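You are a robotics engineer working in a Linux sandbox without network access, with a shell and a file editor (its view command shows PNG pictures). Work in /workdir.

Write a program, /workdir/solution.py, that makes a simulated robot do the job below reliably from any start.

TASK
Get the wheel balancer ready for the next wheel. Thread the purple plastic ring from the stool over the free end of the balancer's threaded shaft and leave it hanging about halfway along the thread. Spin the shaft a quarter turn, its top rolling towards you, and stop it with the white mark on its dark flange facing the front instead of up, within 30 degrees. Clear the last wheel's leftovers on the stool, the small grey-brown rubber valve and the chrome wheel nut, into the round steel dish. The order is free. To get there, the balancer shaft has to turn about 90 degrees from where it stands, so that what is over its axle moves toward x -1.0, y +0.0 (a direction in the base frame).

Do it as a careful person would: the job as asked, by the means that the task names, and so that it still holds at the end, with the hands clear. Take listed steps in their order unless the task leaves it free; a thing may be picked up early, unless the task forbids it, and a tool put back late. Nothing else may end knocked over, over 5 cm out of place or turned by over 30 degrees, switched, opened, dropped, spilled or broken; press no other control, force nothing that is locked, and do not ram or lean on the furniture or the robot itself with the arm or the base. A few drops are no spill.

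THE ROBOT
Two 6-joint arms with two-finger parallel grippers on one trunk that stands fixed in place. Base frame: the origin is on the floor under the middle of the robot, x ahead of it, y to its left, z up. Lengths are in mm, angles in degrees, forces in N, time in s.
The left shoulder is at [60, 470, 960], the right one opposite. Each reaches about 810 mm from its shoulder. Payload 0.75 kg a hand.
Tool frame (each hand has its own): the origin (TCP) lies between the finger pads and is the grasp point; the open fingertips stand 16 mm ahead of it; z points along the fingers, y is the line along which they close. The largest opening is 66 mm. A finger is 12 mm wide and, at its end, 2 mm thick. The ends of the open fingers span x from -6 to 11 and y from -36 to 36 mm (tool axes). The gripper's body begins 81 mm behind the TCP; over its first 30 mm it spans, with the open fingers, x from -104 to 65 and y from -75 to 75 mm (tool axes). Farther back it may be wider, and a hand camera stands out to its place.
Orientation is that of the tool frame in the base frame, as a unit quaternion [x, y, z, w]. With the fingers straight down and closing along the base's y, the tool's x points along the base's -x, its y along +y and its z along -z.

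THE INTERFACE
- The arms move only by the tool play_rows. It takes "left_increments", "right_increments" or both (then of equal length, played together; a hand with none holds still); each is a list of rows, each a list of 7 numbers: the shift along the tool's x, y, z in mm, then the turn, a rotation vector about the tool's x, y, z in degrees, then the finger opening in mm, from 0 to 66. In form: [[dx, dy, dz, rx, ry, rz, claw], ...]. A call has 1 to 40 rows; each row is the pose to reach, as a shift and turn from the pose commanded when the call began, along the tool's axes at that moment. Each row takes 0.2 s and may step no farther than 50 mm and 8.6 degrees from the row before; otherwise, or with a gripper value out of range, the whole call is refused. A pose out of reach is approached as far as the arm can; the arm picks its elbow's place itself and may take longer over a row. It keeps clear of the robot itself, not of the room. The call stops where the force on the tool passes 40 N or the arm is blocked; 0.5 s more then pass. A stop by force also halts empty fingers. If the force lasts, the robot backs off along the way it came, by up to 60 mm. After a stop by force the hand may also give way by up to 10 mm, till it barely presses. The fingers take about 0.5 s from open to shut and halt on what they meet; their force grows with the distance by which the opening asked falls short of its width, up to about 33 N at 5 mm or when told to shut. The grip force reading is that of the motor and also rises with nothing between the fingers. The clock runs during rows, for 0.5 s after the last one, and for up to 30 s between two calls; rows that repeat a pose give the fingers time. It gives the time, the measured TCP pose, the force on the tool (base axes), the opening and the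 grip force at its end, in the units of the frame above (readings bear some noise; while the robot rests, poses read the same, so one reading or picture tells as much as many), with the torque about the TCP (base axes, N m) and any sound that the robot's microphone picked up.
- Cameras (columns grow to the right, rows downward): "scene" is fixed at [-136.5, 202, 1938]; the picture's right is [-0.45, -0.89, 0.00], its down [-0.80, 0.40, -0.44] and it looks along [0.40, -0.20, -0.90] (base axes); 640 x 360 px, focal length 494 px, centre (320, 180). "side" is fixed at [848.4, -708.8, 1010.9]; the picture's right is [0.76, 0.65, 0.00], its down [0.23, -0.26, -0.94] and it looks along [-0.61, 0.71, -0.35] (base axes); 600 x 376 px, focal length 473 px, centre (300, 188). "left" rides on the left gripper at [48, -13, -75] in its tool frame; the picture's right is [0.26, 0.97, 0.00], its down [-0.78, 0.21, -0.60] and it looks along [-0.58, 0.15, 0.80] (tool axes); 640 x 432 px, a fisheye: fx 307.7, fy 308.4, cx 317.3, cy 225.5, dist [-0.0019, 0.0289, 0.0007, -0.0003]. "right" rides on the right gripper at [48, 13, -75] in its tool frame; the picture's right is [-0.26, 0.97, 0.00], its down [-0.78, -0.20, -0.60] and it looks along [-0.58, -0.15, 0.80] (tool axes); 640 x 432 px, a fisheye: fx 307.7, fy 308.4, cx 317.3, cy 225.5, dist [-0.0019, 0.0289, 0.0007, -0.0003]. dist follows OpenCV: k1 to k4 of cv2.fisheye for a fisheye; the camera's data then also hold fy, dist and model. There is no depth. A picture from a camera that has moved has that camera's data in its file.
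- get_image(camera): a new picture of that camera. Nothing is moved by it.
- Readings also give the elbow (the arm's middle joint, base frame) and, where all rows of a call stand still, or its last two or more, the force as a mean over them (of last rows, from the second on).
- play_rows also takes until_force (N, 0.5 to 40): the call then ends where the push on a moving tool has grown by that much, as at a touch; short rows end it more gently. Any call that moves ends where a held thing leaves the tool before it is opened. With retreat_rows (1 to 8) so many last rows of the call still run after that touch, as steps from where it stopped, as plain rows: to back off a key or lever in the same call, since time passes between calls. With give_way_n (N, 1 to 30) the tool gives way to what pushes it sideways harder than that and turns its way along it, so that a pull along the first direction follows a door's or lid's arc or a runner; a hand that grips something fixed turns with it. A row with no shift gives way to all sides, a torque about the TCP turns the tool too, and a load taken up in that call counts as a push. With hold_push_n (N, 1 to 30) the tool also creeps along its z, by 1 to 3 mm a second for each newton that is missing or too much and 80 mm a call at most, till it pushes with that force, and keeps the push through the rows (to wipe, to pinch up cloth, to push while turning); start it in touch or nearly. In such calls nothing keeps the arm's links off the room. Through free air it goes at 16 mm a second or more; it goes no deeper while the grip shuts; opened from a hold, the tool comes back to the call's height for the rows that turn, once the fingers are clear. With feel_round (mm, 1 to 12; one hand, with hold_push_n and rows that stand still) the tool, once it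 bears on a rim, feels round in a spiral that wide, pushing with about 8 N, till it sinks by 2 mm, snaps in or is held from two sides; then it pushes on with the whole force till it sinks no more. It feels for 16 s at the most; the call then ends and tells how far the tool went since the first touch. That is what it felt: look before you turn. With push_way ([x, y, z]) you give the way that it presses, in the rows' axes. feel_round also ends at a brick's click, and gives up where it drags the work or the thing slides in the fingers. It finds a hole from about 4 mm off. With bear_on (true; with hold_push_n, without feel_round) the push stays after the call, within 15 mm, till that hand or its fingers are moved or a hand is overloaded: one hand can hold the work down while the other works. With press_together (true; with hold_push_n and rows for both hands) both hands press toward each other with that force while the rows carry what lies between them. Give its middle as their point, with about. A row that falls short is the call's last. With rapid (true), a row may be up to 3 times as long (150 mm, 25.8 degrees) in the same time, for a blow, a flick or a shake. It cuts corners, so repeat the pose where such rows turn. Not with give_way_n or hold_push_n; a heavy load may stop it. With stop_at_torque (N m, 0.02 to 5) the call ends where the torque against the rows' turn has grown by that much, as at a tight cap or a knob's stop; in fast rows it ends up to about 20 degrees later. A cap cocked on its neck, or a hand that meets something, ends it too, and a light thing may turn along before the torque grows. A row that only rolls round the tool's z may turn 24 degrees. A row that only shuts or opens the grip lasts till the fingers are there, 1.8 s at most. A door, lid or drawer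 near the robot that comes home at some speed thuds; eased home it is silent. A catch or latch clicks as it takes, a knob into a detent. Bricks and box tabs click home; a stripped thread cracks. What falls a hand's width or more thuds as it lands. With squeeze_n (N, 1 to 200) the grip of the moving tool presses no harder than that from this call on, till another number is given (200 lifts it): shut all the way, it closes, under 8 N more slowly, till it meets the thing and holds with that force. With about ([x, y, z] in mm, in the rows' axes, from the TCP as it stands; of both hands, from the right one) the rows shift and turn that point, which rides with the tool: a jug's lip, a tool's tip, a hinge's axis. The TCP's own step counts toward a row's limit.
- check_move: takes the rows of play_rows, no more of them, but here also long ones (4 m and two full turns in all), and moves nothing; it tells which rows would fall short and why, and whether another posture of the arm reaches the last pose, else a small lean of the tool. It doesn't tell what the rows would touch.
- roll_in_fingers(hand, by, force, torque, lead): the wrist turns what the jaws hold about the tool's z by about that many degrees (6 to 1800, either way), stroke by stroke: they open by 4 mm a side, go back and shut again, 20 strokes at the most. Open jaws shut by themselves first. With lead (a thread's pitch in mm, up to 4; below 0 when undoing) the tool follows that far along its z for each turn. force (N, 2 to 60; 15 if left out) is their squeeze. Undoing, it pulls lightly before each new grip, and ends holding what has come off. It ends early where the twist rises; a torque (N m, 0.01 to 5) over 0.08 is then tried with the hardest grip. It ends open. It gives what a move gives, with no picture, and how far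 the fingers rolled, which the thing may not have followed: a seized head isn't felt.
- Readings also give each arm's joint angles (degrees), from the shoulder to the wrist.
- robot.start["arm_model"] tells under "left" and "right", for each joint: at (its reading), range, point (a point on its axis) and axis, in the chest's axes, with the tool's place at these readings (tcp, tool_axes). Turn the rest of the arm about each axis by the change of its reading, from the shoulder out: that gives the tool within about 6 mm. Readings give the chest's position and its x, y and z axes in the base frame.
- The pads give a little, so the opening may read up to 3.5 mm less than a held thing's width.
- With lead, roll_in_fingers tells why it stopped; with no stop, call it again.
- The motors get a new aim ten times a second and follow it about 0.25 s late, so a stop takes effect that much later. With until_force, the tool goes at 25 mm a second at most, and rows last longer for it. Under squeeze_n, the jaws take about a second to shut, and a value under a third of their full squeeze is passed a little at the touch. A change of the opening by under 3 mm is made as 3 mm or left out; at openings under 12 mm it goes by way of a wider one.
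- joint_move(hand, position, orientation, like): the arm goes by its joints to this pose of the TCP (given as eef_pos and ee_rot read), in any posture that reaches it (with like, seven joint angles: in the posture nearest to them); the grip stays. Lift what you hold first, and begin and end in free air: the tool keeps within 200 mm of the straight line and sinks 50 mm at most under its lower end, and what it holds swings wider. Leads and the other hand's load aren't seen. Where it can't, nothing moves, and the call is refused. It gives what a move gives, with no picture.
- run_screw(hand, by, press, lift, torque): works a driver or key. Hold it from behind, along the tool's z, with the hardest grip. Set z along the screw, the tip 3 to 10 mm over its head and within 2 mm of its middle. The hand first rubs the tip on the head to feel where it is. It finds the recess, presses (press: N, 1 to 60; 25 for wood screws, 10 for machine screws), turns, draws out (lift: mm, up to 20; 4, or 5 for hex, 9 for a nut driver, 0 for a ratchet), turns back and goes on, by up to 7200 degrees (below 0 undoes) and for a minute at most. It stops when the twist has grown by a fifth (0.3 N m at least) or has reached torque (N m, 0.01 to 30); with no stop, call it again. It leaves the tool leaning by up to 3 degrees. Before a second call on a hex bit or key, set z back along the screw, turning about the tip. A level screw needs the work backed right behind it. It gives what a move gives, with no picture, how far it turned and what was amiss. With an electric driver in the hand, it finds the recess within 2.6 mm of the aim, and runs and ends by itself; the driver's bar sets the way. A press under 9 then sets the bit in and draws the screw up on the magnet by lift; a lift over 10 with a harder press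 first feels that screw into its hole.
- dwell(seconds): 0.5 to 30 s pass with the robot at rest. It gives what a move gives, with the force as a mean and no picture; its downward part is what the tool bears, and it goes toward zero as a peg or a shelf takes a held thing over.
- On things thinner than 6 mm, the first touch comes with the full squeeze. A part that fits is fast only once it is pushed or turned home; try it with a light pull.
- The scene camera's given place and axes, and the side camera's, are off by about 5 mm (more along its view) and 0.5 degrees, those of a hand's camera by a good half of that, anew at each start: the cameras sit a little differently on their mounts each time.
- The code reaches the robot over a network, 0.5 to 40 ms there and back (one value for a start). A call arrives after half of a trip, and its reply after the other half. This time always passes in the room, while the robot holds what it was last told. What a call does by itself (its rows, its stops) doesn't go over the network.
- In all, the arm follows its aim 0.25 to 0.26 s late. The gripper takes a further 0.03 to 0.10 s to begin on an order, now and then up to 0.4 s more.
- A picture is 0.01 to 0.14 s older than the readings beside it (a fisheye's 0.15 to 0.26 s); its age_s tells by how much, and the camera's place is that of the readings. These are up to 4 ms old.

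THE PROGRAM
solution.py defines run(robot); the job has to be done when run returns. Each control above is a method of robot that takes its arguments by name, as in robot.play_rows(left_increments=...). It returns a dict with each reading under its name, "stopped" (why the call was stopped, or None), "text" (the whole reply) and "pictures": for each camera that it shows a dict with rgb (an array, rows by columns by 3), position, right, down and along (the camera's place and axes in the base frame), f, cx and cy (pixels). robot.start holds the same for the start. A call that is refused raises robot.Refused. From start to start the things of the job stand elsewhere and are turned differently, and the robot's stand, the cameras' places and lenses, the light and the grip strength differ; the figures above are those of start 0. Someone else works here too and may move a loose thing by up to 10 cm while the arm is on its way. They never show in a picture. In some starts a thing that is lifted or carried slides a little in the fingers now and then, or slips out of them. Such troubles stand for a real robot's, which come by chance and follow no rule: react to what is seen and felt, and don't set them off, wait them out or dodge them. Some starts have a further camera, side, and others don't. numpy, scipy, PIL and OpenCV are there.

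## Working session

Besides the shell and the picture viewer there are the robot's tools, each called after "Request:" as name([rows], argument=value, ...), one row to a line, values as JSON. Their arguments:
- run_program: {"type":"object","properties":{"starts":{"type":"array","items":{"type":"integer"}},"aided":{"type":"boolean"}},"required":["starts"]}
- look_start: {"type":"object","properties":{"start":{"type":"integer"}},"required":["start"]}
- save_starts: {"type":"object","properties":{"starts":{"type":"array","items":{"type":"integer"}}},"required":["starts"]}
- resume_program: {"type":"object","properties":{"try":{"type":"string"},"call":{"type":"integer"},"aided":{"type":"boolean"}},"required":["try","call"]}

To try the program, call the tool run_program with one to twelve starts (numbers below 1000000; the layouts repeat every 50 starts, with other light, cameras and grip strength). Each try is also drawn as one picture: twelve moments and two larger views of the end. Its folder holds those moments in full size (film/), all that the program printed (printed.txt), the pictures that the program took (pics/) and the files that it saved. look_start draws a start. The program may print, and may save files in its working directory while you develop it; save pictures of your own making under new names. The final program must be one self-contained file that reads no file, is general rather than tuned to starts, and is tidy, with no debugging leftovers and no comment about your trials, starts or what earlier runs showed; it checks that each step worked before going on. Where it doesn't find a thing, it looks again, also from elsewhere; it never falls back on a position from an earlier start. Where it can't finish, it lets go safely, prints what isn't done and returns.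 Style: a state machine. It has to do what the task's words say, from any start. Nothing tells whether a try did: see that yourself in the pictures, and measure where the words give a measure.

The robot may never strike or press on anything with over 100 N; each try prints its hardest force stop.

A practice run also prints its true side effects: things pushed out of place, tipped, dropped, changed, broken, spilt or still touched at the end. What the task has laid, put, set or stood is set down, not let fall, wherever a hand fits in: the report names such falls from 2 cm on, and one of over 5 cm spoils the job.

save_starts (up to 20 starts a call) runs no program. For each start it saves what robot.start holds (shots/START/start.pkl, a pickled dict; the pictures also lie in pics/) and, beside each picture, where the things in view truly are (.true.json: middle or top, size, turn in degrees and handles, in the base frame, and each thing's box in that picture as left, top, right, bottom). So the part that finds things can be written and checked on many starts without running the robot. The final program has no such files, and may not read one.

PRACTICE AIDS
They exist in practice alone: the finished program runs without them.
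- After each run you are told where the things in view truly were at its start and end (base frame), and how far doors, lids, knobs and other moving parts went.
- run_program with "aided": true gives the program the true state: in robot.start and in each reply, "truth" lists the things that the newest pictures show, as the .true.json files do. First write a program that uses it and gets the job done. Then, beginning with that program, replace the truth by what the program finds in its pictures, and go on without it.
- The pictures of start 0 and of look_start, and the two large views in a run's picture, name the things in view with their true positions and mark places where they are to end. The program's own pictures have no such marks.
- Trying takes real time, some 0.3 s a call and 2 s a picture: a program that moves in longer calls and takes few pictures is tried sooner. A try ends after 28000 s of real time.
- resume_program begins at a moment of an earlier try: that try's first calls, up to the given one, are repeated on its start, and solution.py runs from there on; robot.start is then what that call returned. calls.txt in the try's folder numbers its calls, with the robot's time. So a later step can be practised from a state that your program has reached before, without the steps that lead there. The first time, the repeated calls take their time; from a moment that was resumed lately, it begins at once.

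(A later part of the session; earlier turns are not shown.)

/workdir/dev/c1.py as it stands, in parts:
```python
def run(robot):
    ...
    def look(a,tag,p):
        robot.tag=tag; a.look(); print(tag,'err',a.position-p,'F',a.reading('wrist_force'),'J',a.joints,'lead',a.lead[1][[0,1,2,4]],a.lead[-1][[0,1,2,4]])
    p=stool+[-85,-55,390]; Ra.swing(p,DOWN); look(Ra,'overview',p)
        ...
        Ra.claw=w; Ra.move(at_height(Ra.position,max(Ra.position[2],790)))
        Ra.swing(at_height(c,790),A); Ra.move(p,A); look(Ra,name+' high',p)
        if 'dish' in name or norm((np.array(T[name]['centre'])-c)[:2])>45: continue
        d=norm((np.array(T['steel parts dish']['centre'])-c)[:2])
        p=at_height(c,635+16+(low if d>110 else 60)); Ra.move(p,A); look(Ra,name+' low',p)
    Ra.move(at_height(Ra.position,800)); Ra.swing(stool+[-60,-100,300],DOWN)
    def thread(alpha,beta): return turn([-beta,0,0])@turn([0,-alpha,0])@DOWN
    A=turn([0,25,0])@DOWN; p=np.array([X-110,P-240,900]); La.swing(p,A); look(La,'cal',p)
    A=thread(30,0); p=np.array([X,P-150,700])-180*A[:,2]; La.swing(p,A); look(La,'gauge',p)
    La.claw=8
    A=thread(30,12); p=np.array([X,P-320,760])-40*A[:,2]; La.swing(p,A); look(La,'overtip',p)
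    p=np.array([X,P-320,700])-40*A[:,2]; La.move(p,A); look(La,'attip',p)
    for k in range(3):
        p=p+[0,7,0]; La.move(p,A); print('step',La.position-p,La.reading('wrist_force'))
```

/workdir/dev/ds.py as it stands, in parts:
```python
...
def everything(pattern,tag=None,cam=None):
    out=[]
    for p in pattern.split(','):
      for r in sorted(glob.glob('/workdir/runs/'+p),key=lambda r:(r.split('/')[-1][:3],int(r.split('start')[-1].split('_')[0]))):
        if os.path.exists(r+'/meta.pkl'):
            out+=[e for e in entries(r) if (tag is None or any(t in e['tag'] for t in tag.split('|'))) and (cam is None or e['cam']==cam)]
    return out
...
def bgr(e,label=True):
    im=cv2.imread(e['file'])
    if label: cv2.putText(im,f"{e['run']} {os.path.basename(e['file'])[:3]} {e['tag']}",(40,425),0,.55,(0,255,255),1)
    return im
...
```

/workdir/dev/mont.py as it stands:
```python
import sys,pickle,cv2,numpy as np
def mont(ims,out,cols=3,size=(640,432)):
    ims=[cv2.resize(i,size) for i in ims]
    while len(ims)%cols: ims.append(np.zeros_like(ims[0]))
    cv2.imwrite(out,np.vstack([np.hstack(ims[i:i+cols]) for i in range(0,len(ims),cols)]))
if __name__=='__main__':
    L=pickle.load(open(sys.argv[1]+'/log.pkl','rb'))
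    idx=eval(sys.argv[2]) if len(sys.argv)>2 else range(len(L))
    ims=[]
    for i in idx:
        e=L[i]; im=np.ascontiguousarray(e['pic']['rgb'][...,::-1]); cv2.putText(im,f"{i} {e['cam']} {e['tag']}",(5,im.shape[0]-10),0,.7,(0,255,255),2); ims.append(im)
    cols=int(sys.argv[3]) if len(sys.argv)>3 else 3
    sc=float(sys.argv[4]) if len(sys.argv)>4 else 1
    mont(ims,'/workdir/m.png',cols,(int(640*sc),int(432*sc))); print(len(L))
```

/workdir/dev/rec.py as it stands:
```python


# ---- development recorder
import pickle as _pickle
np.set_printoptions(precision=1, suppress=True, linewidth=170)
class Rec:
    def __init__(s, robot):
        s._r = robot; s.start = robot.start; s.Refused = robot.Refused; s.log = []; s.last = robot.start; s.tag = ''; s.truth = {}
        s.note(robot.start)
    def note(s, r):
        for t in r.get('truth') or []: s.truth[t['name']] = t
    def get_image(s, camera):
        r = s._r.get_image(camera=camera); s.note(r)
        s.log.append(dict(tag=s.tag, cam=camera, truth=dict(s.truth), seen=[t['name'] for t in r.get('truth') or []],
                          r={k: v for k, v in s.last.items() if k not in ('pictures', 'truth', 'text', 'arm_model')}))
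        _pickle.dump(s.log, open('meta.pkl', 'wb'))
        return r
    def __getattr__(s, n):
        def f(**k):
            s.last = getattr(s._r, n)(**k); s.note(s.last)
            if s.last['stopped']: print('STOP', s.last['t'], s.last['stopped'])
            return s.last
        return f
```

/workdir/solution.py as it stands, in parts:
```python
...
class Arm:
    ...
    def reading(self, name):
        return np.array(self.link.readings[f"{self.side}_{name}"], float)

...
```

View /workdir/m.png

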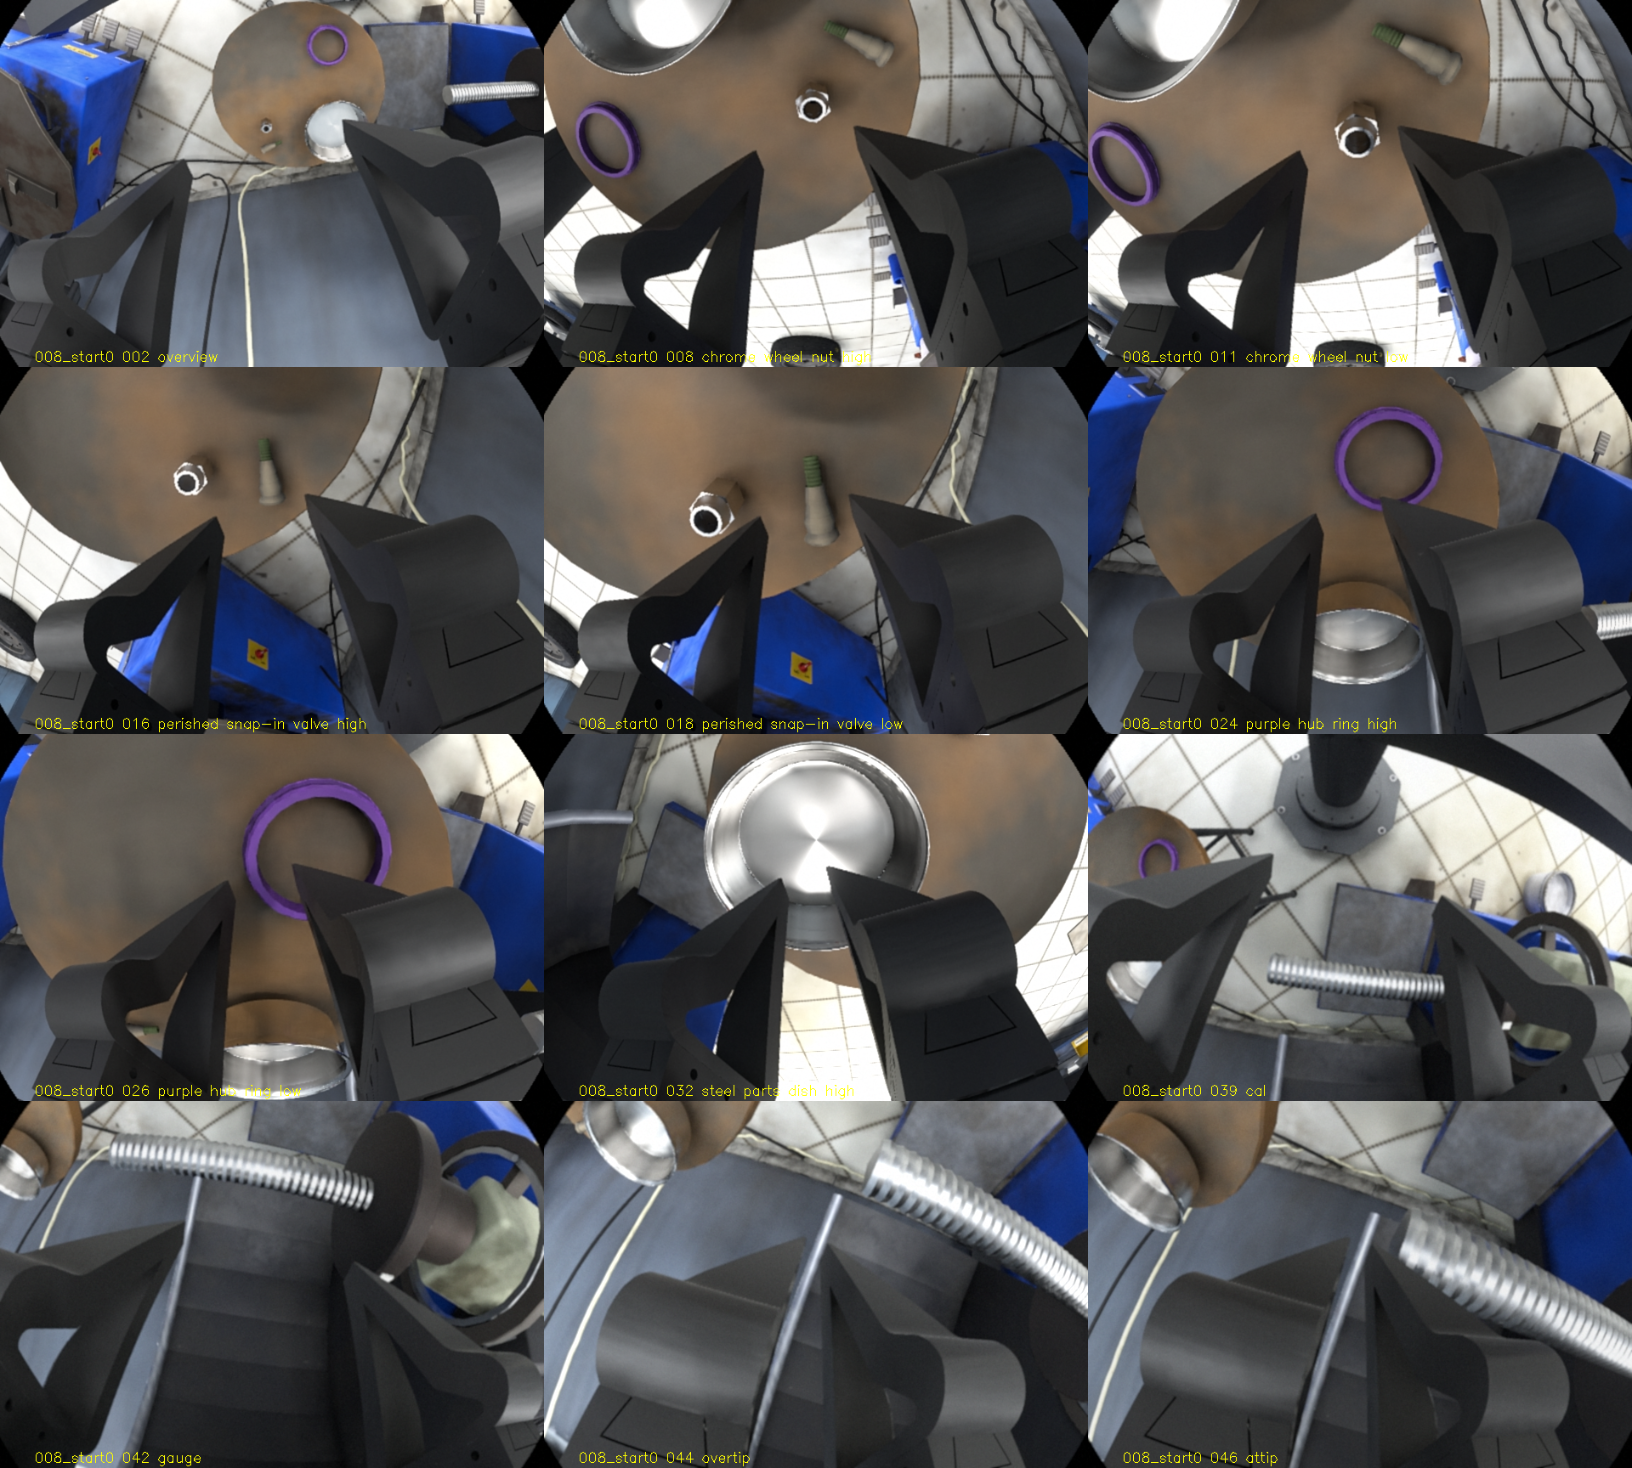

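```bash
cd /workdir; python3 - <<'EOF'
s=open('dev/c1.py').read()
i=s.index("    for k in range(3):")
s=s[:i]
s=s.replace("p=np.array([X,P-320,700])-40*A[:,2]","p=np.array([X,P-325,700])-42*A[:,2]")
s=s.replace("print(tag,'err',a.position-p,'F',a.reading('wrist_force'),'J',a.joints,'lead',a.lead[1][[0,1,2,4]],a.lead[-1][[0,1,2,4]])","print(tag[:8],(a.position-p).round(),end='; ')")
s=s.replace("A=thread(30,0); p=np.array([X,P-150,700])-180*A[:,2]","A=thread(35,0); p=np.array([X,P-110,715])-170*A[:,2]")
open('dev/c1.py','w').write(s)
EOF
cat src/a_*.py src/b_*.py dev/rec.py dev/c1.py > solution.py
```

```text
(no output)
```

Request:
run_program(starts=[2,3,4,5,6,7,8,9,10,11,12,13], aided=true)

```text
start 2: the program ran to its end; ended at 61 s after 36 calls; force stops 0; side effects: none; picture: runs/009_start2/film.png
truly, at the start (base frame, mm): purple hub ring middle [299.0, -239.0, 640.0], turned -82.0 degrees; balancer shaft thread top [370.0, 90.0, 718.0], turned 0.0 degrees; balancer shaft middle [370.0, 234.0, 700.0], turned to 0.0 degrees (shut 0.0, open 360.0); perished snap-in valve middle [257.0, -333.0, 644.0], turned -116.0 degrees; top dish top [415.0, -231.0, 649.0], turned -92.0 degrees; chrome wheel nut middle [418.0, -325.0, 650.0], turned 94.0 degrees; steel parts dish middle [415.0, -231.0, 660.0], turned -92.0 degrees; balancer hood middle [666.0, 201.0, 844.0], turned to 72.0 degrees (shut 0.0, open 72.0)
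truly, at the end (base frame, mm): purple hub ring middle [299.0, -239.0, 640.0], turned -82.0 degrees; balancer shaft thread top [370.0, 90.0, 718.0], turned 0.0 degrees; balancer shaft middle [370.0, 234.0, 700.0], turned to 0.0 degrees (shut 0.0, open 360.0); perished snap-in valve middle [257.0, -333.0, 644.0], turned -116.0 degrees; top dish top [415.0, -231.0, 649.0], turned -92.0 degrees; chrome wheel nut middle [418.0, -325.0, 650.0], turned 94.0 degrees; steel parts dish middle [415.0, -231.0, 660.0], turned -92.0 degrees; workshop stool middle [350.0, -300.0, 318.0], turned -90.0 degrees; balancer hood middle [666.0, 201.0, 844.0], turned to 72.0 degrees (shut 0.0, open 72.0)
truly, parts that move: balancer shaft turns from 0 (shut) to 360 (open) degrees: 0 at the start, 0 to 0 on the way, 0 at the end; balancer hood turns from 0 (shut) to 72 (open) degrees: 72 at the start, 72 to 72 on the way, 72 at the end; distance gauge arm slides from 0 (shut) to 190 (open) mm: -0 at the start, -0 to -0 on the way, -0 at the end
overview [-0. -1.  5.]; chrome w [-3. -3. -3.]; chrome w [4. 1. 2.]; perished [ 0. -2.  1.]; perished [ 2. -1.  1.]; purple h [ 0. -2. -2.]; purple h [ 2. -1. -0.]; steel pa [ 3. -0.  2.]; cal [ 0.  1. -0.]; gauge [-0. -1.  4.]; overtip [0. 1. 0.]; attip [-0. -1.  1.];

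start 3: the program ran to its end; ended at 74 s after 39 calls; force stops 0; side effects: none; picture: runs/009_start3/film.png
truly, at the start (base frame, mm): purple hub ring middle [330.0, -212.0, 640.0], turned -144.0 degrees; balancer shaft thread top [470.0, 190.0, 718.0], turned 0.0 degrees; balancer shaft middle [470.0, 334.0, 700.0], turned to 0.0 degrees (shut 0.0, open 360.0); perished snap-in valve middle [430.0, -294.0, 644.0], turned -177.0 degrees; top dish top [473.0, -167.0, 649.0], turned 72.0 degrees; chrome wheel nut middle [369.0, -309.0, 650.0], turned -119.0 degrees; steel parts dish middle [473.0, -167.0, 660.0], turned 72.0 degrees; balancer hood middle [766.0, 301.0, 844.0], turned to 72.0 degrees (shut 0.0, open 72.0); workshop stool middle [450.0, -200.0, 318.0], turned -90.0 degrees
truly, at the end (base frame, mm): purple hub ring middle [330.0, -212.0, 640.0], turned -145.0 degrees; balancer shaft thread top [470.0, 190.0, 718.0], turned 0.0 degrees; balancer shaft middle [470.0, 334.0, 700.0], turned to 0.0 degrees (shut 0.0, open 360.0); perished snap-in valve middle [430.0, -294.0, 644.0], turned -177.0 degrees; top dish top [473.0, -167.0, 649.0], turned 72.0 degrees; chrome wheel nut middle [401.0, -252.0, 650.0], turned -122.0 degrees; steel parts dish middle [473.0, -167.0, 660.0], turned 72.0 degrees; workshop stool middle [450.0, -200.0, 318.0], turned -90.0 degrees; balancer hood middle [766.0, 301.0, 844.0], turned to 72.0 degrees (shut 0.0, open 72.0)
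truly, parts that move: balancer shaft turns from 0 (shut) to 360 (open) degrees: 0 at the start, 0 to 0 on the way, 0 at the end; balancer hood turns from 0 (shut) to 72 (open) degrees: 72 at the start, 72 to 72 on the way, 72 at the end; distance gauge arm slides from 0 (shut) to 190 (open) mm: -0 at the start, -0 to -0 on the way, -0 at the end
overview [-1.  1.  2.]; chrome w [1. 0. 1.]; chrome w [0. 1. 1.]; perished [-5. -2. -3.]; perished [-0.  3.  0.]; purple h [ 1. -1.  0.]; purple h [1. 0. 1.]; steel pa [-1. -1. -1.]; cal [-0.  1.  0.]; gauge [ 1. -1.  5.]; overtip [-2.  3. -0.]; attip [ 1. -1.  0.];

start 4: the program ran to its end; ended at 63 s after 36 calls; force stops 0; side effects: none; picture: runs/009_start4/film.png
truly, at the start (base frame, mm): purple hub ring middle [318.0, -184.0, 640.0], turned -113.0 degrees; balancer shaft thread top [420.0, 140.0, 718.0], turned 0.0 degrees; balancer shaft middle [420.0, 284.0, 700.0], turned to 0.0 degrees (shut 0.0, open 360.0); perished snap-in valve middle [317.0, -273.0, 644.0], turned 55.0 degrees; top dish top [447.0, -243.0, 649.0], turned 90.0 degrees; chrome wheel nut middle [397.0, -350.0, 650.0], turned 61.0 degrees; steel parts dish middle [447.0, -243.0, 660.0], turned 90.0 degrees; workshop stool middle [400.0, -250.0, 318.0], turned -90.0 degrees
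truly, at the end (base frame, mm): purple hub ring middle [318.0, -184.0, 640.0], turned -113.0 degrees; balancer shaft thread top [420.0, 140.0, 718.0], turned 0.0 degrees; balancer shaft middle [420.0, 284.0, 700.0], turned to 0.0 degrees (shut 0.0, open 360.0); perished snap-in valve middle [317.0, -273.0, 644.0], turned 55.0 degrees; top dish top [447.0, -243.0, 649.0], turned 90.0 degrees; chrome wheel nut middle [397.0, -350.0, 650.0], turned 61.0 degrees; steel parts dish middle [447.0, -243.0, 660.0], turned 90.0 degrees; workshop stool middle [400.0, -250.0, 318.0], turned -90.0 degrees; balancer hood middle [716.0, 251.0, 844.0], turned to 72.0 degrees (shut 0.0, open 72.0)
truly, parts that move: balancer shaft turns from 0 (shut) to 360 (open) degrees: 0 at the start, 0 to 0 on the way, 0 at the end; balancer hood turns from 0 (shut) to 72 (open) degrees: 72 at the start, 72 to 72 on the way, 72 at the end; distance gauge arm slides from 0 (shut) to 190 (open) mm: -0 at the start, -0 to -0 on the way, -0 at the end
overview [-2. -1.  1.]; chrome w [1. 1. 1.]; chrome w [-0. -0.  0.]; perished [-1. -1. -0.]; perished [ 1. -1.  0.]; purple h [ 1. -1. -0.]; purple h [ 1. -0.  0.]; steel pa [-0. -0. -1.]; cal [ 0.  1. -0.]; gauge [-1. -3.  4.]; overtip [ 0.  1. -1.]; attip [0. 1. 2.];

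start 5: the program ran to its end; ended at 56 s after 34 calls; force stops 0; side effects: none; picture: runs/009_start5/film.png
truly, at the start (base frame, mm): purple hub ring middle [380.0, -179.0, 640.0], turned -120.0 degrees; balancer shaft thread top [470.0, 140.0, 718.0], turned 0.0 degrees; balancer shaft middle [470.0, 284.0, 700.0], turned to 0.0 degrees (shut 0.0, open 360.0); perished snap-in valve middle [413.0, -368.0, 644.0], turned 5.0 degrees; top dish top [527.0, -198.0, 649.0], turned -96.0 degrees; chrome wheel nut middle [501.0, -339.0, 650.0], turned 157.0 degrees; steel parts dish middle [527.0, -198.0, 660.0], turned -96.0 degrees; workshop stool middle [450.0, -250.0, 318.0], turned -90.0 degrees; balancer hood middle [766.0, 251.0, 844.0], turned to 72.0 degrees (shut 0.0, open 72.0)
truly, at the end (base frame, mm): purple hub ring middle [380.0, -179.0, 640.0], turned -120.0 degrees; balancer shaft thread top [470.0, 140.0, 718.0], turned 0.0 degrees; balancer shaft middle [470.0, 284.0, 700.0], turned to 0.0 degrees (shut 0.0, open 360.0); perished snap-in valve middle [413.0, -368.0, 644.0], turned 5.0 degrees; top dish top [527.0, -198.0, 649.0], turned -96.0 degrees; chrome wheel nut middle [501.0, -339.0, 650.0], turned 157.0 degrees; steel parts dish middle [527.0, -198.0, 660.0], turned -96.0 degrees; workshop stool middle [450.0, -250.0, 318.0], turned -90.0 degrees; balancer hood middle [766.0, 251.0, 844.0], turned to 72.0 degrees (shut 0.0, open 72.0)
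truly, parts that move: balancer shaft turns from 0 (shut) to 360 (open) degrees: 0 at the start, 0 to 0 on the way, 0 at the end; balancer hood turns from 0 (shut) to 72 (open) degrees: 72 at the start, 72 to 72 on the way, 72 at the end
overview [-2. -1.  1.]; chrome w [ 2.  0. -1.]; chrome w [2. 1. 2.]; perished [-0.  1.  1.]; perished [-0.  1. -0.]; purple h [ 2. -1.  0.]; purple h [ 2. -1.  1.]; steel pa [ 2.  0. -1.]; cal [1. 2. 1.]; gauge [-1. -1.  5.]; overtip [-1.  3. -0.]; attip [-0. -0.  0.];

start 6: the program ran to its end; ended at 68 s after 37 calls; force stops 0; side effects: none; picture: runs/009_start6/film.png
truly, at the start (base frame, mm): purple hub ring middle [368.0, -375.0, 640.0], turned 67.0 degrees; balancer shaft thread top [420.0, 90.0, 718.0], turned 0.0 degrees; balancer shaft middle [420.0, 234.0, 700.0], turned to 0.0 degrees (shut 0.0, open 360.0); perished snap-in valve middle [286.0, -387.0, 644.0], turned -64.0 degrees; top dish top [457.0, -245.0, 649.0], turned 93.0 degrees; chrome wheel nut middle [446.0, -379.0, 650.0], turned 71.0 degrees; steel parts dish middle [457.0, -245.0, 660.0], turned 93.0 degrees; workshop stool middle [400.0, -300.0, 318.0], turned -90.0 degrees; balancer hood middle [716.0, 201.0, 844.0], turned to 72.0 degrees (shut 0.0, open 72.0)
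truly, at the end (base frame, mm): purple hub ring middle [368.0, -375.0, 640.0], turned 67.0 degrees; balancer shaft thread top [420.0, 90.0, 718.0], turned 0.0 degrees; balancer shaft middle [420.0, 234.0, 700.0], turned to 0.0 degrees (shut 0.0, open 360.0); perished snap-in valve middle [286.0, -387.0, 644.0], turned -64.0 degrees; top dish top [457.0, -245.0, 649.0], turned 93.0 degrees; chrome wheel nut middle [446.0, -379.0, 650.0], turned 71.0 degrees; steel parts dish middle [457.0, -245.0, 660.0], turned 93.0 degrees; workshop stool middle [400.0, -300.0, 318.0], turned -90.0 degrees; balancer hood middle [716.0, 201.0, 844.0], turned to 72.0 degrees (shut 0.0, open 72.0)
truly, parts that move: balancer shaft turns from 0 (shut) to 360 (open) degrees: 0 at the start, 0 to 0 on the way, 0 at the end; balancer hood turns from 0 (shut) to 72 (open) degrees: 72 at the start, 72 to 72 on the way, 72 at the end; distance gauge arm slides from 0 (shut) to 190 (open) mm: -0 at the start, -0 to -0 on the way, -0 at the end
overview [-1. -2.  3.]; chrome w [-1. -1. -0.]; chrome w [ 2. -0. -1.]; perished [ 0. -1.  1.]; perished [ 1. -1.  1.]; purple h [ 1. -1.  0.]; purple h [ 0. -1. -0.]; steel pa [ 1. -1. -1.]; cal [ 1. -0.  1.]; gauge [-1.  1.  3.]; overtip [2. 2. 1.]; attip [ 0. -0.  2.];

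start 7: the program ran to its end; ended at 65 s after 37 calls; force stops 0; side effects: none; picture: runs/009_start7/film.png
truly, at the start (base frame, mm): purple hub ring middle [289.0, -303.0, 640.0], turned 76.0 degrees; balancer shaft thread top [420.0, 140.0, 718.0], turned 0.0 degrees; balancer shaft middle [420.0, 284.0, 700.0], turned to 0.0 degrees (shut 0.0, open 360.0); perished snap-in valve middle [375.0, -332.0, 644.0], turned -159.0 degrees; top dish top [470.0, -201.0, 649.0], turned 113.0 degrees; chrome wheel nut middle [471.0, -359.0, 650.0], turned 112.0 degrees; steel parts dish middle [470.0, -201.0, 660.0], turned 113.0 degrees; workshop stool middle [400.0, -250.0, 318.0], turned -90.0 degrees
truly, at the end (base frame, mm): purple hub ring middle [289.0, -303.0, 640.0], turned 76.0 degrees; balancer shaft thread top [420.0, 140.0, 718.0], turned 0.0 degrees; balancer shaft middle [420.0, 284.0, 700.0], turned to 0.0 degrees (shut 0.0, open 360.0); perished snap-in valve middle [375.0, -332.0, 644.0], turned -159.0 degrees; top dish top [470.0, -201.0, 649.0], turned 113.0 degrees; chrome wheel nut middle [471.0, -359.0, 650.0], turned 112.0 degrees; steel parts dish middle [470.0, -201.0, 660.0], turned 113.0 degrees; workshop stool middle [400.0, -250.0, 318.0], turned -90.0 degrees; balancer hood middle [716.0, 251.0, 844.0], turned to 72.0 degrees (shut 0.0, open 72.0)
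truly, parts that move: balancer shaft turns from 0 (shut) to 360 (open) degrees: 0 at the start, 0 to 0 on the way, 0 at the end; balancer hood turns from 0 (shut) to 72 (open) degrees: 72 at the start, 72 to 72 on the way, 72 at the end; distance gauge arm slides from 0 (shut) to 190 (open) mm: -0 at the start, -0 to -0 on the way, -0 at the end
overview [-3. -2.  2.]; chrome w [3. 0. 2.]; chrome w [ 0. -0.  0.]; perished [0. 0. 1.]; perished [-0.  0.  1.]; purple h [ 0.  0. -0.]; purple h [ 1. -0.  0.]; steel pa [1. 0. 1.]; cal [ 1.  1. -1.]; gauge [-0. -2.  4.]; overtip [ 1. -1.  0.]; attip [ 0.  0. -0.];

start 8: the program ran to its end; ended at 68 s after 38 calls; force stops 0; side effects: none; picture: runs/009_start8/film.png
truly, at the start (base frame, mm): purple hub ring middle [330.0, -247.0, 640.0], turned 86.0 degrees; balancer shaft thread top [420.0, 90.0, 718.0], turned 0.0 degrees; balancer shaft middle [420.0, 234.0, 700.0], turned to 0.0 degrees (shut 0.0, open 360.0); perished snap-in valve middle [288.0, -356.0, 644.0], turned -171.0 degrees; top dish top [465.0, -291.0, 649.0], turned -173.0 degrees; chrome wheel nut middle [490.0, -387.0, 650.0], turned -136.0 degrees; steel parts dish middle [465.0, -291.0, 660.0], turned -173.0 degrees; workshop stool middle [400.0, -300.0, 318.0], turned -90.0 degrees; balancer hood middle [716.0, 201.0, 844.0], turned to 72.0 degrees (shut 0.0, open 72.0)
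truly, at the end (base frame, mm): purple hub ring middle [330.0, -247.0, 640.0], turned 86.0 degrees; balancer shaft thread top [420.0, 90.0, 718.0], turned 0.0 degrees; balancer shaft middle [420.0, 234.0, 700.0], turned to 0.0 degrees (shut 0.0, open 360.0); perished snap-in valve middle [288.0, -356.0, 644.0], turned -171.0 degrees; top dish top [465.0, -291.0, 649.0], turned -173.0 degrees; chrome wheel nut middle [490.0, -387.0, 650.0], turned -136.0 degrees; steel parts dish middle [465.0, -291.0, 660.0], turned -173.0 degrees; workshop stool middle [400.0, -300.0, 318.0], turned -90.0 degrees; balancer hood middle [716.0, 201.0, 844.0], turned to 72.0 degrees (shut 0.0, open 72.0)
truly, parts that move: balancer shaft turns from 0 (shut) to 360 (open) degrees: 0 at the start, 0 to 0 on the way, 0 at the end; balancer hood turns from 0 (shut) to 72 (open) degrees: 72 at the start, 72 to 72 on the way, 72 at the end
overview [-2. -1.  2.]; chrome w [-1. -0. -0.]; chrome w [1. 0. 0.]; perished [-0. -0.  1.]; perished [-0. -0.  1.]; purple h [-0. -1. -1.]; purple h [ 0. -1.  1.]; steel pa [-1. -0. -1.]; cal [2. 1. 2.]; gauge [-1. -1.  3.]; overtip [ 1.  2. -1.]; attip [ 0. -1.  1.];

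start 9: the program ran to its end; ended at 57 s after 35 calls; force stops 0; side effects: none; picture: runs/009_start9/film.png
truly, at the start (base frame, mm): purple hub ring middle [308.0, -213.0, 640.0], turned -97.0 degrees; balancer shaft thread top [420.0, 140.0, 718.0], turned 0.0 degrees; balancer shaft middle [420.0, 284.0, 700.0], turned to 0.0 degrees (shut 0.0, open 360.0); perished snap-in valve middle [342.0, -348.0, 644.0], turned -124.0 degrees; top dish top [475.0, -211.0, 649.0], turned -64.0 degrees; chrome wheel nut middle [523.0, -335.0, 650.0], turned -167.0 degrees; steel parts dish middle [475.0, -211.0, 660.0], turned -64.0 degrees; workshop stool middle [400.0, -250.0, 318.0], turned -90.0 degrees; balancer hood middle [716.0, 251.0, 844.0], turned to 72.0 degrees (shut 0.0, open 72.0)
truly, at the end (base frame, mm): purple hub ring middle [308.0, -213.0, 640.0], turned -97.0 degrees; balancer shaft thread top [420.0, 140.0, 718.0], turned 0.0 degrees; balancer shaft middle [420.0, 284.0, 700.0], turned to 0.0 degrees (shut 0.0, open 360.0); perished snap-in valve middle [342.0, -348.0, 644.0], turned -124.0 degrees; top dish top [475.0, -211.0, 649.0], turned -64.0 degrees; chrome wheel nut middle [523.0, -335.0, 650.0], turned -167.0 degrees; steel parts dish middle [475.0, -211.0, 660.0], turned -64.0 degrees; workshop stool middle [400.0, -250.0, 318.0], turned -90.0 degrees; balancer hood middle [716.0, 251.0, 844.0], turned to 72.0 degrees (shut 0.0, open 72.0)
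truly, parts that move: balancer shaft turns from 0 (shut) to 360 (open) degrees: 0 at the start, 0 to 0 on the way, 0 at the end; balancer hood turns from 0 (shut) to 72 (open) degrees: 72 at the start, 72 to 72 on the way, 72 at the end; distance gauge arm slides from 0 (shut) to 190 (open) mm: -0 at the start, -0 to -0 on the way, -0 at the end
overview [-1. -1.  2.]; chrome w [0. 2. 1.]; chrome w [-1.  2.  0.]; perished [-0.  3.  2.]; perished [0. 1. 1.]; purple h [ 1.  0. -0.]; purple h [1. 0. 1.]; steel pa [ 1. -1. -0.]; cal [0. 0. 1.]; gauge [-1. -2.  3.]; overtip [ 0. -2.  1.]; attip [-1.  0.  0.];

start 10: the program ran to its end; ended at 62 s after 36 calls; force stops 0; side effects: none; picture: runs/009_start10/film.png
truly, at the start (base frame, mm): purple hub ring middle [383.0, -124.0, 640.0], turned 5.0 degrees; balancer shaft thread top [520.0, 240.0, 718.0], turned 0.0 degrees; balancer shaft middle [520.0, 384.0, 700.0], turned to 0.0 degrees (shut 0.0, open 360.0); perished snap-in valve middle [422.0, -238.0, 644.0], turned -50.0 degrees; top dish top [567.0, -124.0, 649.0], turned 166.0 degrees; chrome wheel nut middle [610.0, -239.0, 650.0], turned -152.0 degrees; steel parts dish middle [567.0, -124.0, 660.0], turned 166.0 degrees; workshop stool middle [500.0, -150.0, 318.0], turned -90.0 degrees
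truly, at the end (base frame, mm): purple hub ring middle [383.0, -124.0, 640.0], turned 5.0 degrees; balancer shaft thread top [520.0, 240.0, 718.0], turned 0.0 degrees; balancer shaft middle [520.0, 384.0, 700.0], turned to 0.0 degrees (shut 0.0, open 360.0); perished snap-in valve middle [422.0, -238.0, 644.0], turned -50.0 degrees; top dish top [567.0, -124.0, 649.0], turned 166.0 degrees; chrome wheel nut middle [610.0, -239.0, 650.0], turned -152.0 degrees; steel parts dish middle [567.0, -124.0, 660.0], turned 166.0 degrees; workshop stool middle [500.0, -150.0, 318.0], turned -90.0 degrees; balancer hood middle [816.0, 351.0, 844.0], turned to 72.0 degrees (shut 0.0, open 72.0)
truly, parts that move: balancer shaft turns from 0 (shut) to 360 (open) degrees: 0 at the start, 0 to 0 on the way, 0 at the end; balancer hood turns from 0 (shut) to 72 (open) degrees: 72 at the start, 72 to 72 on the way, 72 at the end; distance gauge arm slides from 0 (shut) to 190 (open) mm: -0 at the start, -0 to -0 on the way, -0 at the end
overview [-2.  1.  2.]; chrome w [-1.  1. -0.]; chrome w [-1.  1. -1.]; perished [0. 1. 2.]; perished [-1.  0.  1.]; purple h [ 1.  0. -0.]; purple h [ 2. -0.  0.]; steel pa [-0. -0. -1.]; cal [ 2. -0. -1.]; gauge [-1. -1.  3.]; overtip [0. 1. 1.]; attip [-3. -1. -2.];

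start 11: the program ran to its end; ended at 58 s after 34 calls; force stops 0; side effects: none; picture: runs/009_start11/film.png
truly, at the start (base frame, mm): purple hub ring middle [348.0, -201.0, 640.0], turned -92.0 degrees; balancer shaft thread top [470.0, 140.0, 718.0], turned 0.0 degrees; balancer shaft middle [470.0, 284.0, 700.0], turned to 0.0 degrees (shut 0.0, open 360.0); perished snap-in valve middle [523.0, -340.0, 644.0], turned -9.0 degrees; top dish top [454.0, -217.0, 649.0], turned -179.0 degrees; chrome wheel nut middle [364.0, -364.0, 650.0], turned -48.0 degrees; steel parts dish middle [454.0, -217.0, 660.0], turned -179.0 degrees; workshop stool middle [450.0, -250.0, 318.0], turned -90.0 degrees
truly, at the end (base frame, mm): purple hub ring middle [348.0, -201.0, 640.0], turned -92.0 degrees; balancer shaft thread top [470.0, 140.0, 718.0], turned 0.0 degrees; balancer shaft middle [470.0, 284.0, 700.0], turned to 0.0 degrees (shut 0.0, open 360.0); perished snap-in valve middle [523.0, -340.0, 644.0], turned -9.0 degrees; top dish top [454.0, -217.0, 649.0], turned -179.0 degrees; chrome wheel nut middle [438.0, -381.0, 650.0], turned -54.0 degrees; steel parts dish middle [454.0, -217.0, 660.0], turned -179.0 degrees; workshop stool middle [450.0, -250.0, 318.0], turned -90.0 degrees; balancer hood middle [766.0, 251.0, 844.0], turned to 72.0 degrees (shut 0.0, open 72.0)
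truly, parts that move: balancer shaft turns from 0 (shut) to 360 (open) degrees: 0 at the start, 0 to 0 on the way, 0 at the end; balancer hood turns from 0 (shut) to 72 (open) degrees: 72 at the start, 72 to 72 on the way, 72 at the end; distance gauge arm slides from 0 (shut) to 190 (open) mm: -0 at the start, -0 to -0 on the way, -0 at the end
overview [-1. -1.  3.]; chrome w [ 1. -0. -0.]; perished [0. 0. 1.]; perished [-0.  1.  0.]; purple h [-1. -2.  0.]; purple h [-0. -1. -1.]; steel pa [ 3. -1.  0.]; cal [0. 2. 0.]; gauge [-1. -1.  2.]; overtip [ 0.  1. -0.]; attip [1. 0. 0.];

start 12: the program ran to its end; ended at 62 s after 36 calls; force stops 0; side effects: none; picture: runs/009_start12/film.png
truly, at the start (base frame, mm): purple hub ring middle [415.0, -151.0, 640.0], turned 100.0 degrees; balancer shaft thread top [520.0, 240.0, 718.0], turned 0.0 degrees; balancer shaft middle [520.0, 384.0, 700.0], turned to 0.0 degrees (shut 0.0, open 360.0); perished snap-in valve middle [428.0, -234.0, 644.0], turned 108.0 degrees; top dish top [570.0, -105.0, 649.0], turned -83.0 degrees; chrome wheel nut middle [590.0, -202.0, 650.0], turned 25.0 degrees; steel parts dish middle [570.0, -105.0, 660.0], turned -83.0 degrees; balancer hood middle [816.0, 351.0, 844.0], turned to 72.0 degrees (shut 0.0, open 72.0); workshop stool middle [500.0, -150.0, 318.0], turned -90.0 degrees
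truly, at the end (base frame, mm): purple hub ring middle [415.0, -151.0, 640.0], turned 100.0 degrees; balancer shaft thread top [520.0, 240.0, 718.0], turned 0.0 degrees; balancer shaft middle [520.0, 384.0, 700.0], turned to 0.0 degrees (shut 0.0, open 360.0); perished snap-in valve middle [428.0, -234.0, 644.0], turned 108.0 degrees; top dish top [570.0, -105.0, 649.0], turned -83.0 degrees; chrome wheel nut middle [590.0, -202.0, 650.0], turned 25.0 degrees; steel parts dish middle [570.0, -105.0, 660.0], turned -83.0 degrees; workshop stool middle [500.0, -150.0, 318.0], turned -90.0 degrees; balancer hood middle [816.0, 351.0, 844.0], turned to 72.0 degrees (shut 0.0, open 72.0)
truly, parts that move: balancer shaft turns from 0 (shut) to 360 (open) degrees: 0 at the start, 0 to 0 on the way, 0 at the end; balancer hood turns from 0 (shut) to 72 (open) degrees: 72 at the start, 72 to 72 on the way, 72 at the end; distance gauge arm slides from 0 (shut) to 190 (open) mm: -0 at the start, -0 to -0 on the way, -0 at the end
overview [ 0. -1.  0.]; chrome w [ 1.  1. -1.]; chrome w [-1. -1.  1.]; perished [-3. -0. -0.]; perished [-1.  1.  1.]; purple h [1. 1. 2.]; purple h [-1. -2. -1.]; steel pa [-0. -2. -2.]; cal [ 0.  0. -0.]; gauge [0. 0. 3.]; overtip [-0.  3. -1.]; attip [1. 1. 0.];

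start 13: the program ran to its end; ended at 66 s after 36 calls; force stops 0; side effects: none; picture: runs/009_start13/film.png
truly, at the start (base frame, mm): purple hub ring middle [261.0, -246.0, 640.0], turned -32.0 degrees; balancer shaft thread top [370.0, 90.0, 718.0], turned 0.0 degrees; balancer shaft middle [370.0, 234.0, 700.0], turned to 0.0 degrees (shut 0.0, open 360.0); perished snap-in valve middle [340.0, -356.0, 644.0], turned -179.0 degrees; top dish top [409.0, -238.0, 649.0], turned -77.0 degrees; chrome wheel nut middle [440.0, -371.0, 650.0], turned 22.0 degrees; steel parts dish middle [409.0, -238.0, 660.0], turned -77.0 degrees; balancer hood middle [666.0, 201.0, 844.0], turned to 72.0 degrees (shut 0.0, open 72.0)
truly, at the end (base frame, mm): purple hub ring middle [261.0, -246.0, 640.0], turned -32.0 degrees; balancer shaft thread top [370.0, 90.0, 718.0], turned 0.0 degrees; balancer shaft middle [370.0, 234.0, 700.0], turned to 0.0 degrees (shut 0.0, open 360.0); perished snap-in valve middle [340.0, -356.0, 644.0], turned -179.0 degrees; top dish top [409.0, -238.0, 649.0], turned -77.0 degrees; chrome wheel nut middle [440.0, -371.0, 650.0], turned 22.0 degrees; steel parts dish middle [409.0, -238.0, 660.0], turned -77.0 degrees; workshop stool middle [350.0, -300.0, 318.0], turned -90.0 degrees; balancer hood middle [666.0, 201.0, 844.0], turned to 72.0 degrees (shut 0.0, open 72.0)
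truly, parts that move: balancer shaft turns from 0 (shut) to 360 (open) degrees: 0 at the start, 0 to 0 on the way, 0 at the end; balancer hood turns from 0 (shut) to 72 (open) degrees: 72 at the start, 72 to 72 on the way, 72 at the end
overview [-1.  1.  2.]; chrome w [ 0. -1.  1.]; chrome w [-2. -1. -0.]; perished [1. 0. 1.]; perished [ 0.  1. -0.]; purple h [ 0. -2. -2.]; purple h [2. 0. 1.]; steel pa [-0. -0.  0.]; cal [1. 1. 0.]; gauge [-0. -0.  1.]; overtip [-1. -1. -1.]; attip [2. 1. 1.];
```

```bash
cd /workdir; python3 - <<'EOF'
import sys; sys.path.insert(0,'dev')
from ds import *
E=everything('008*,009*','overview')
mont([bgr(e)[0:240,190:530] for e in E][:12],'m.png',4,(425,300))
EOF
```

```text
(no output)
```

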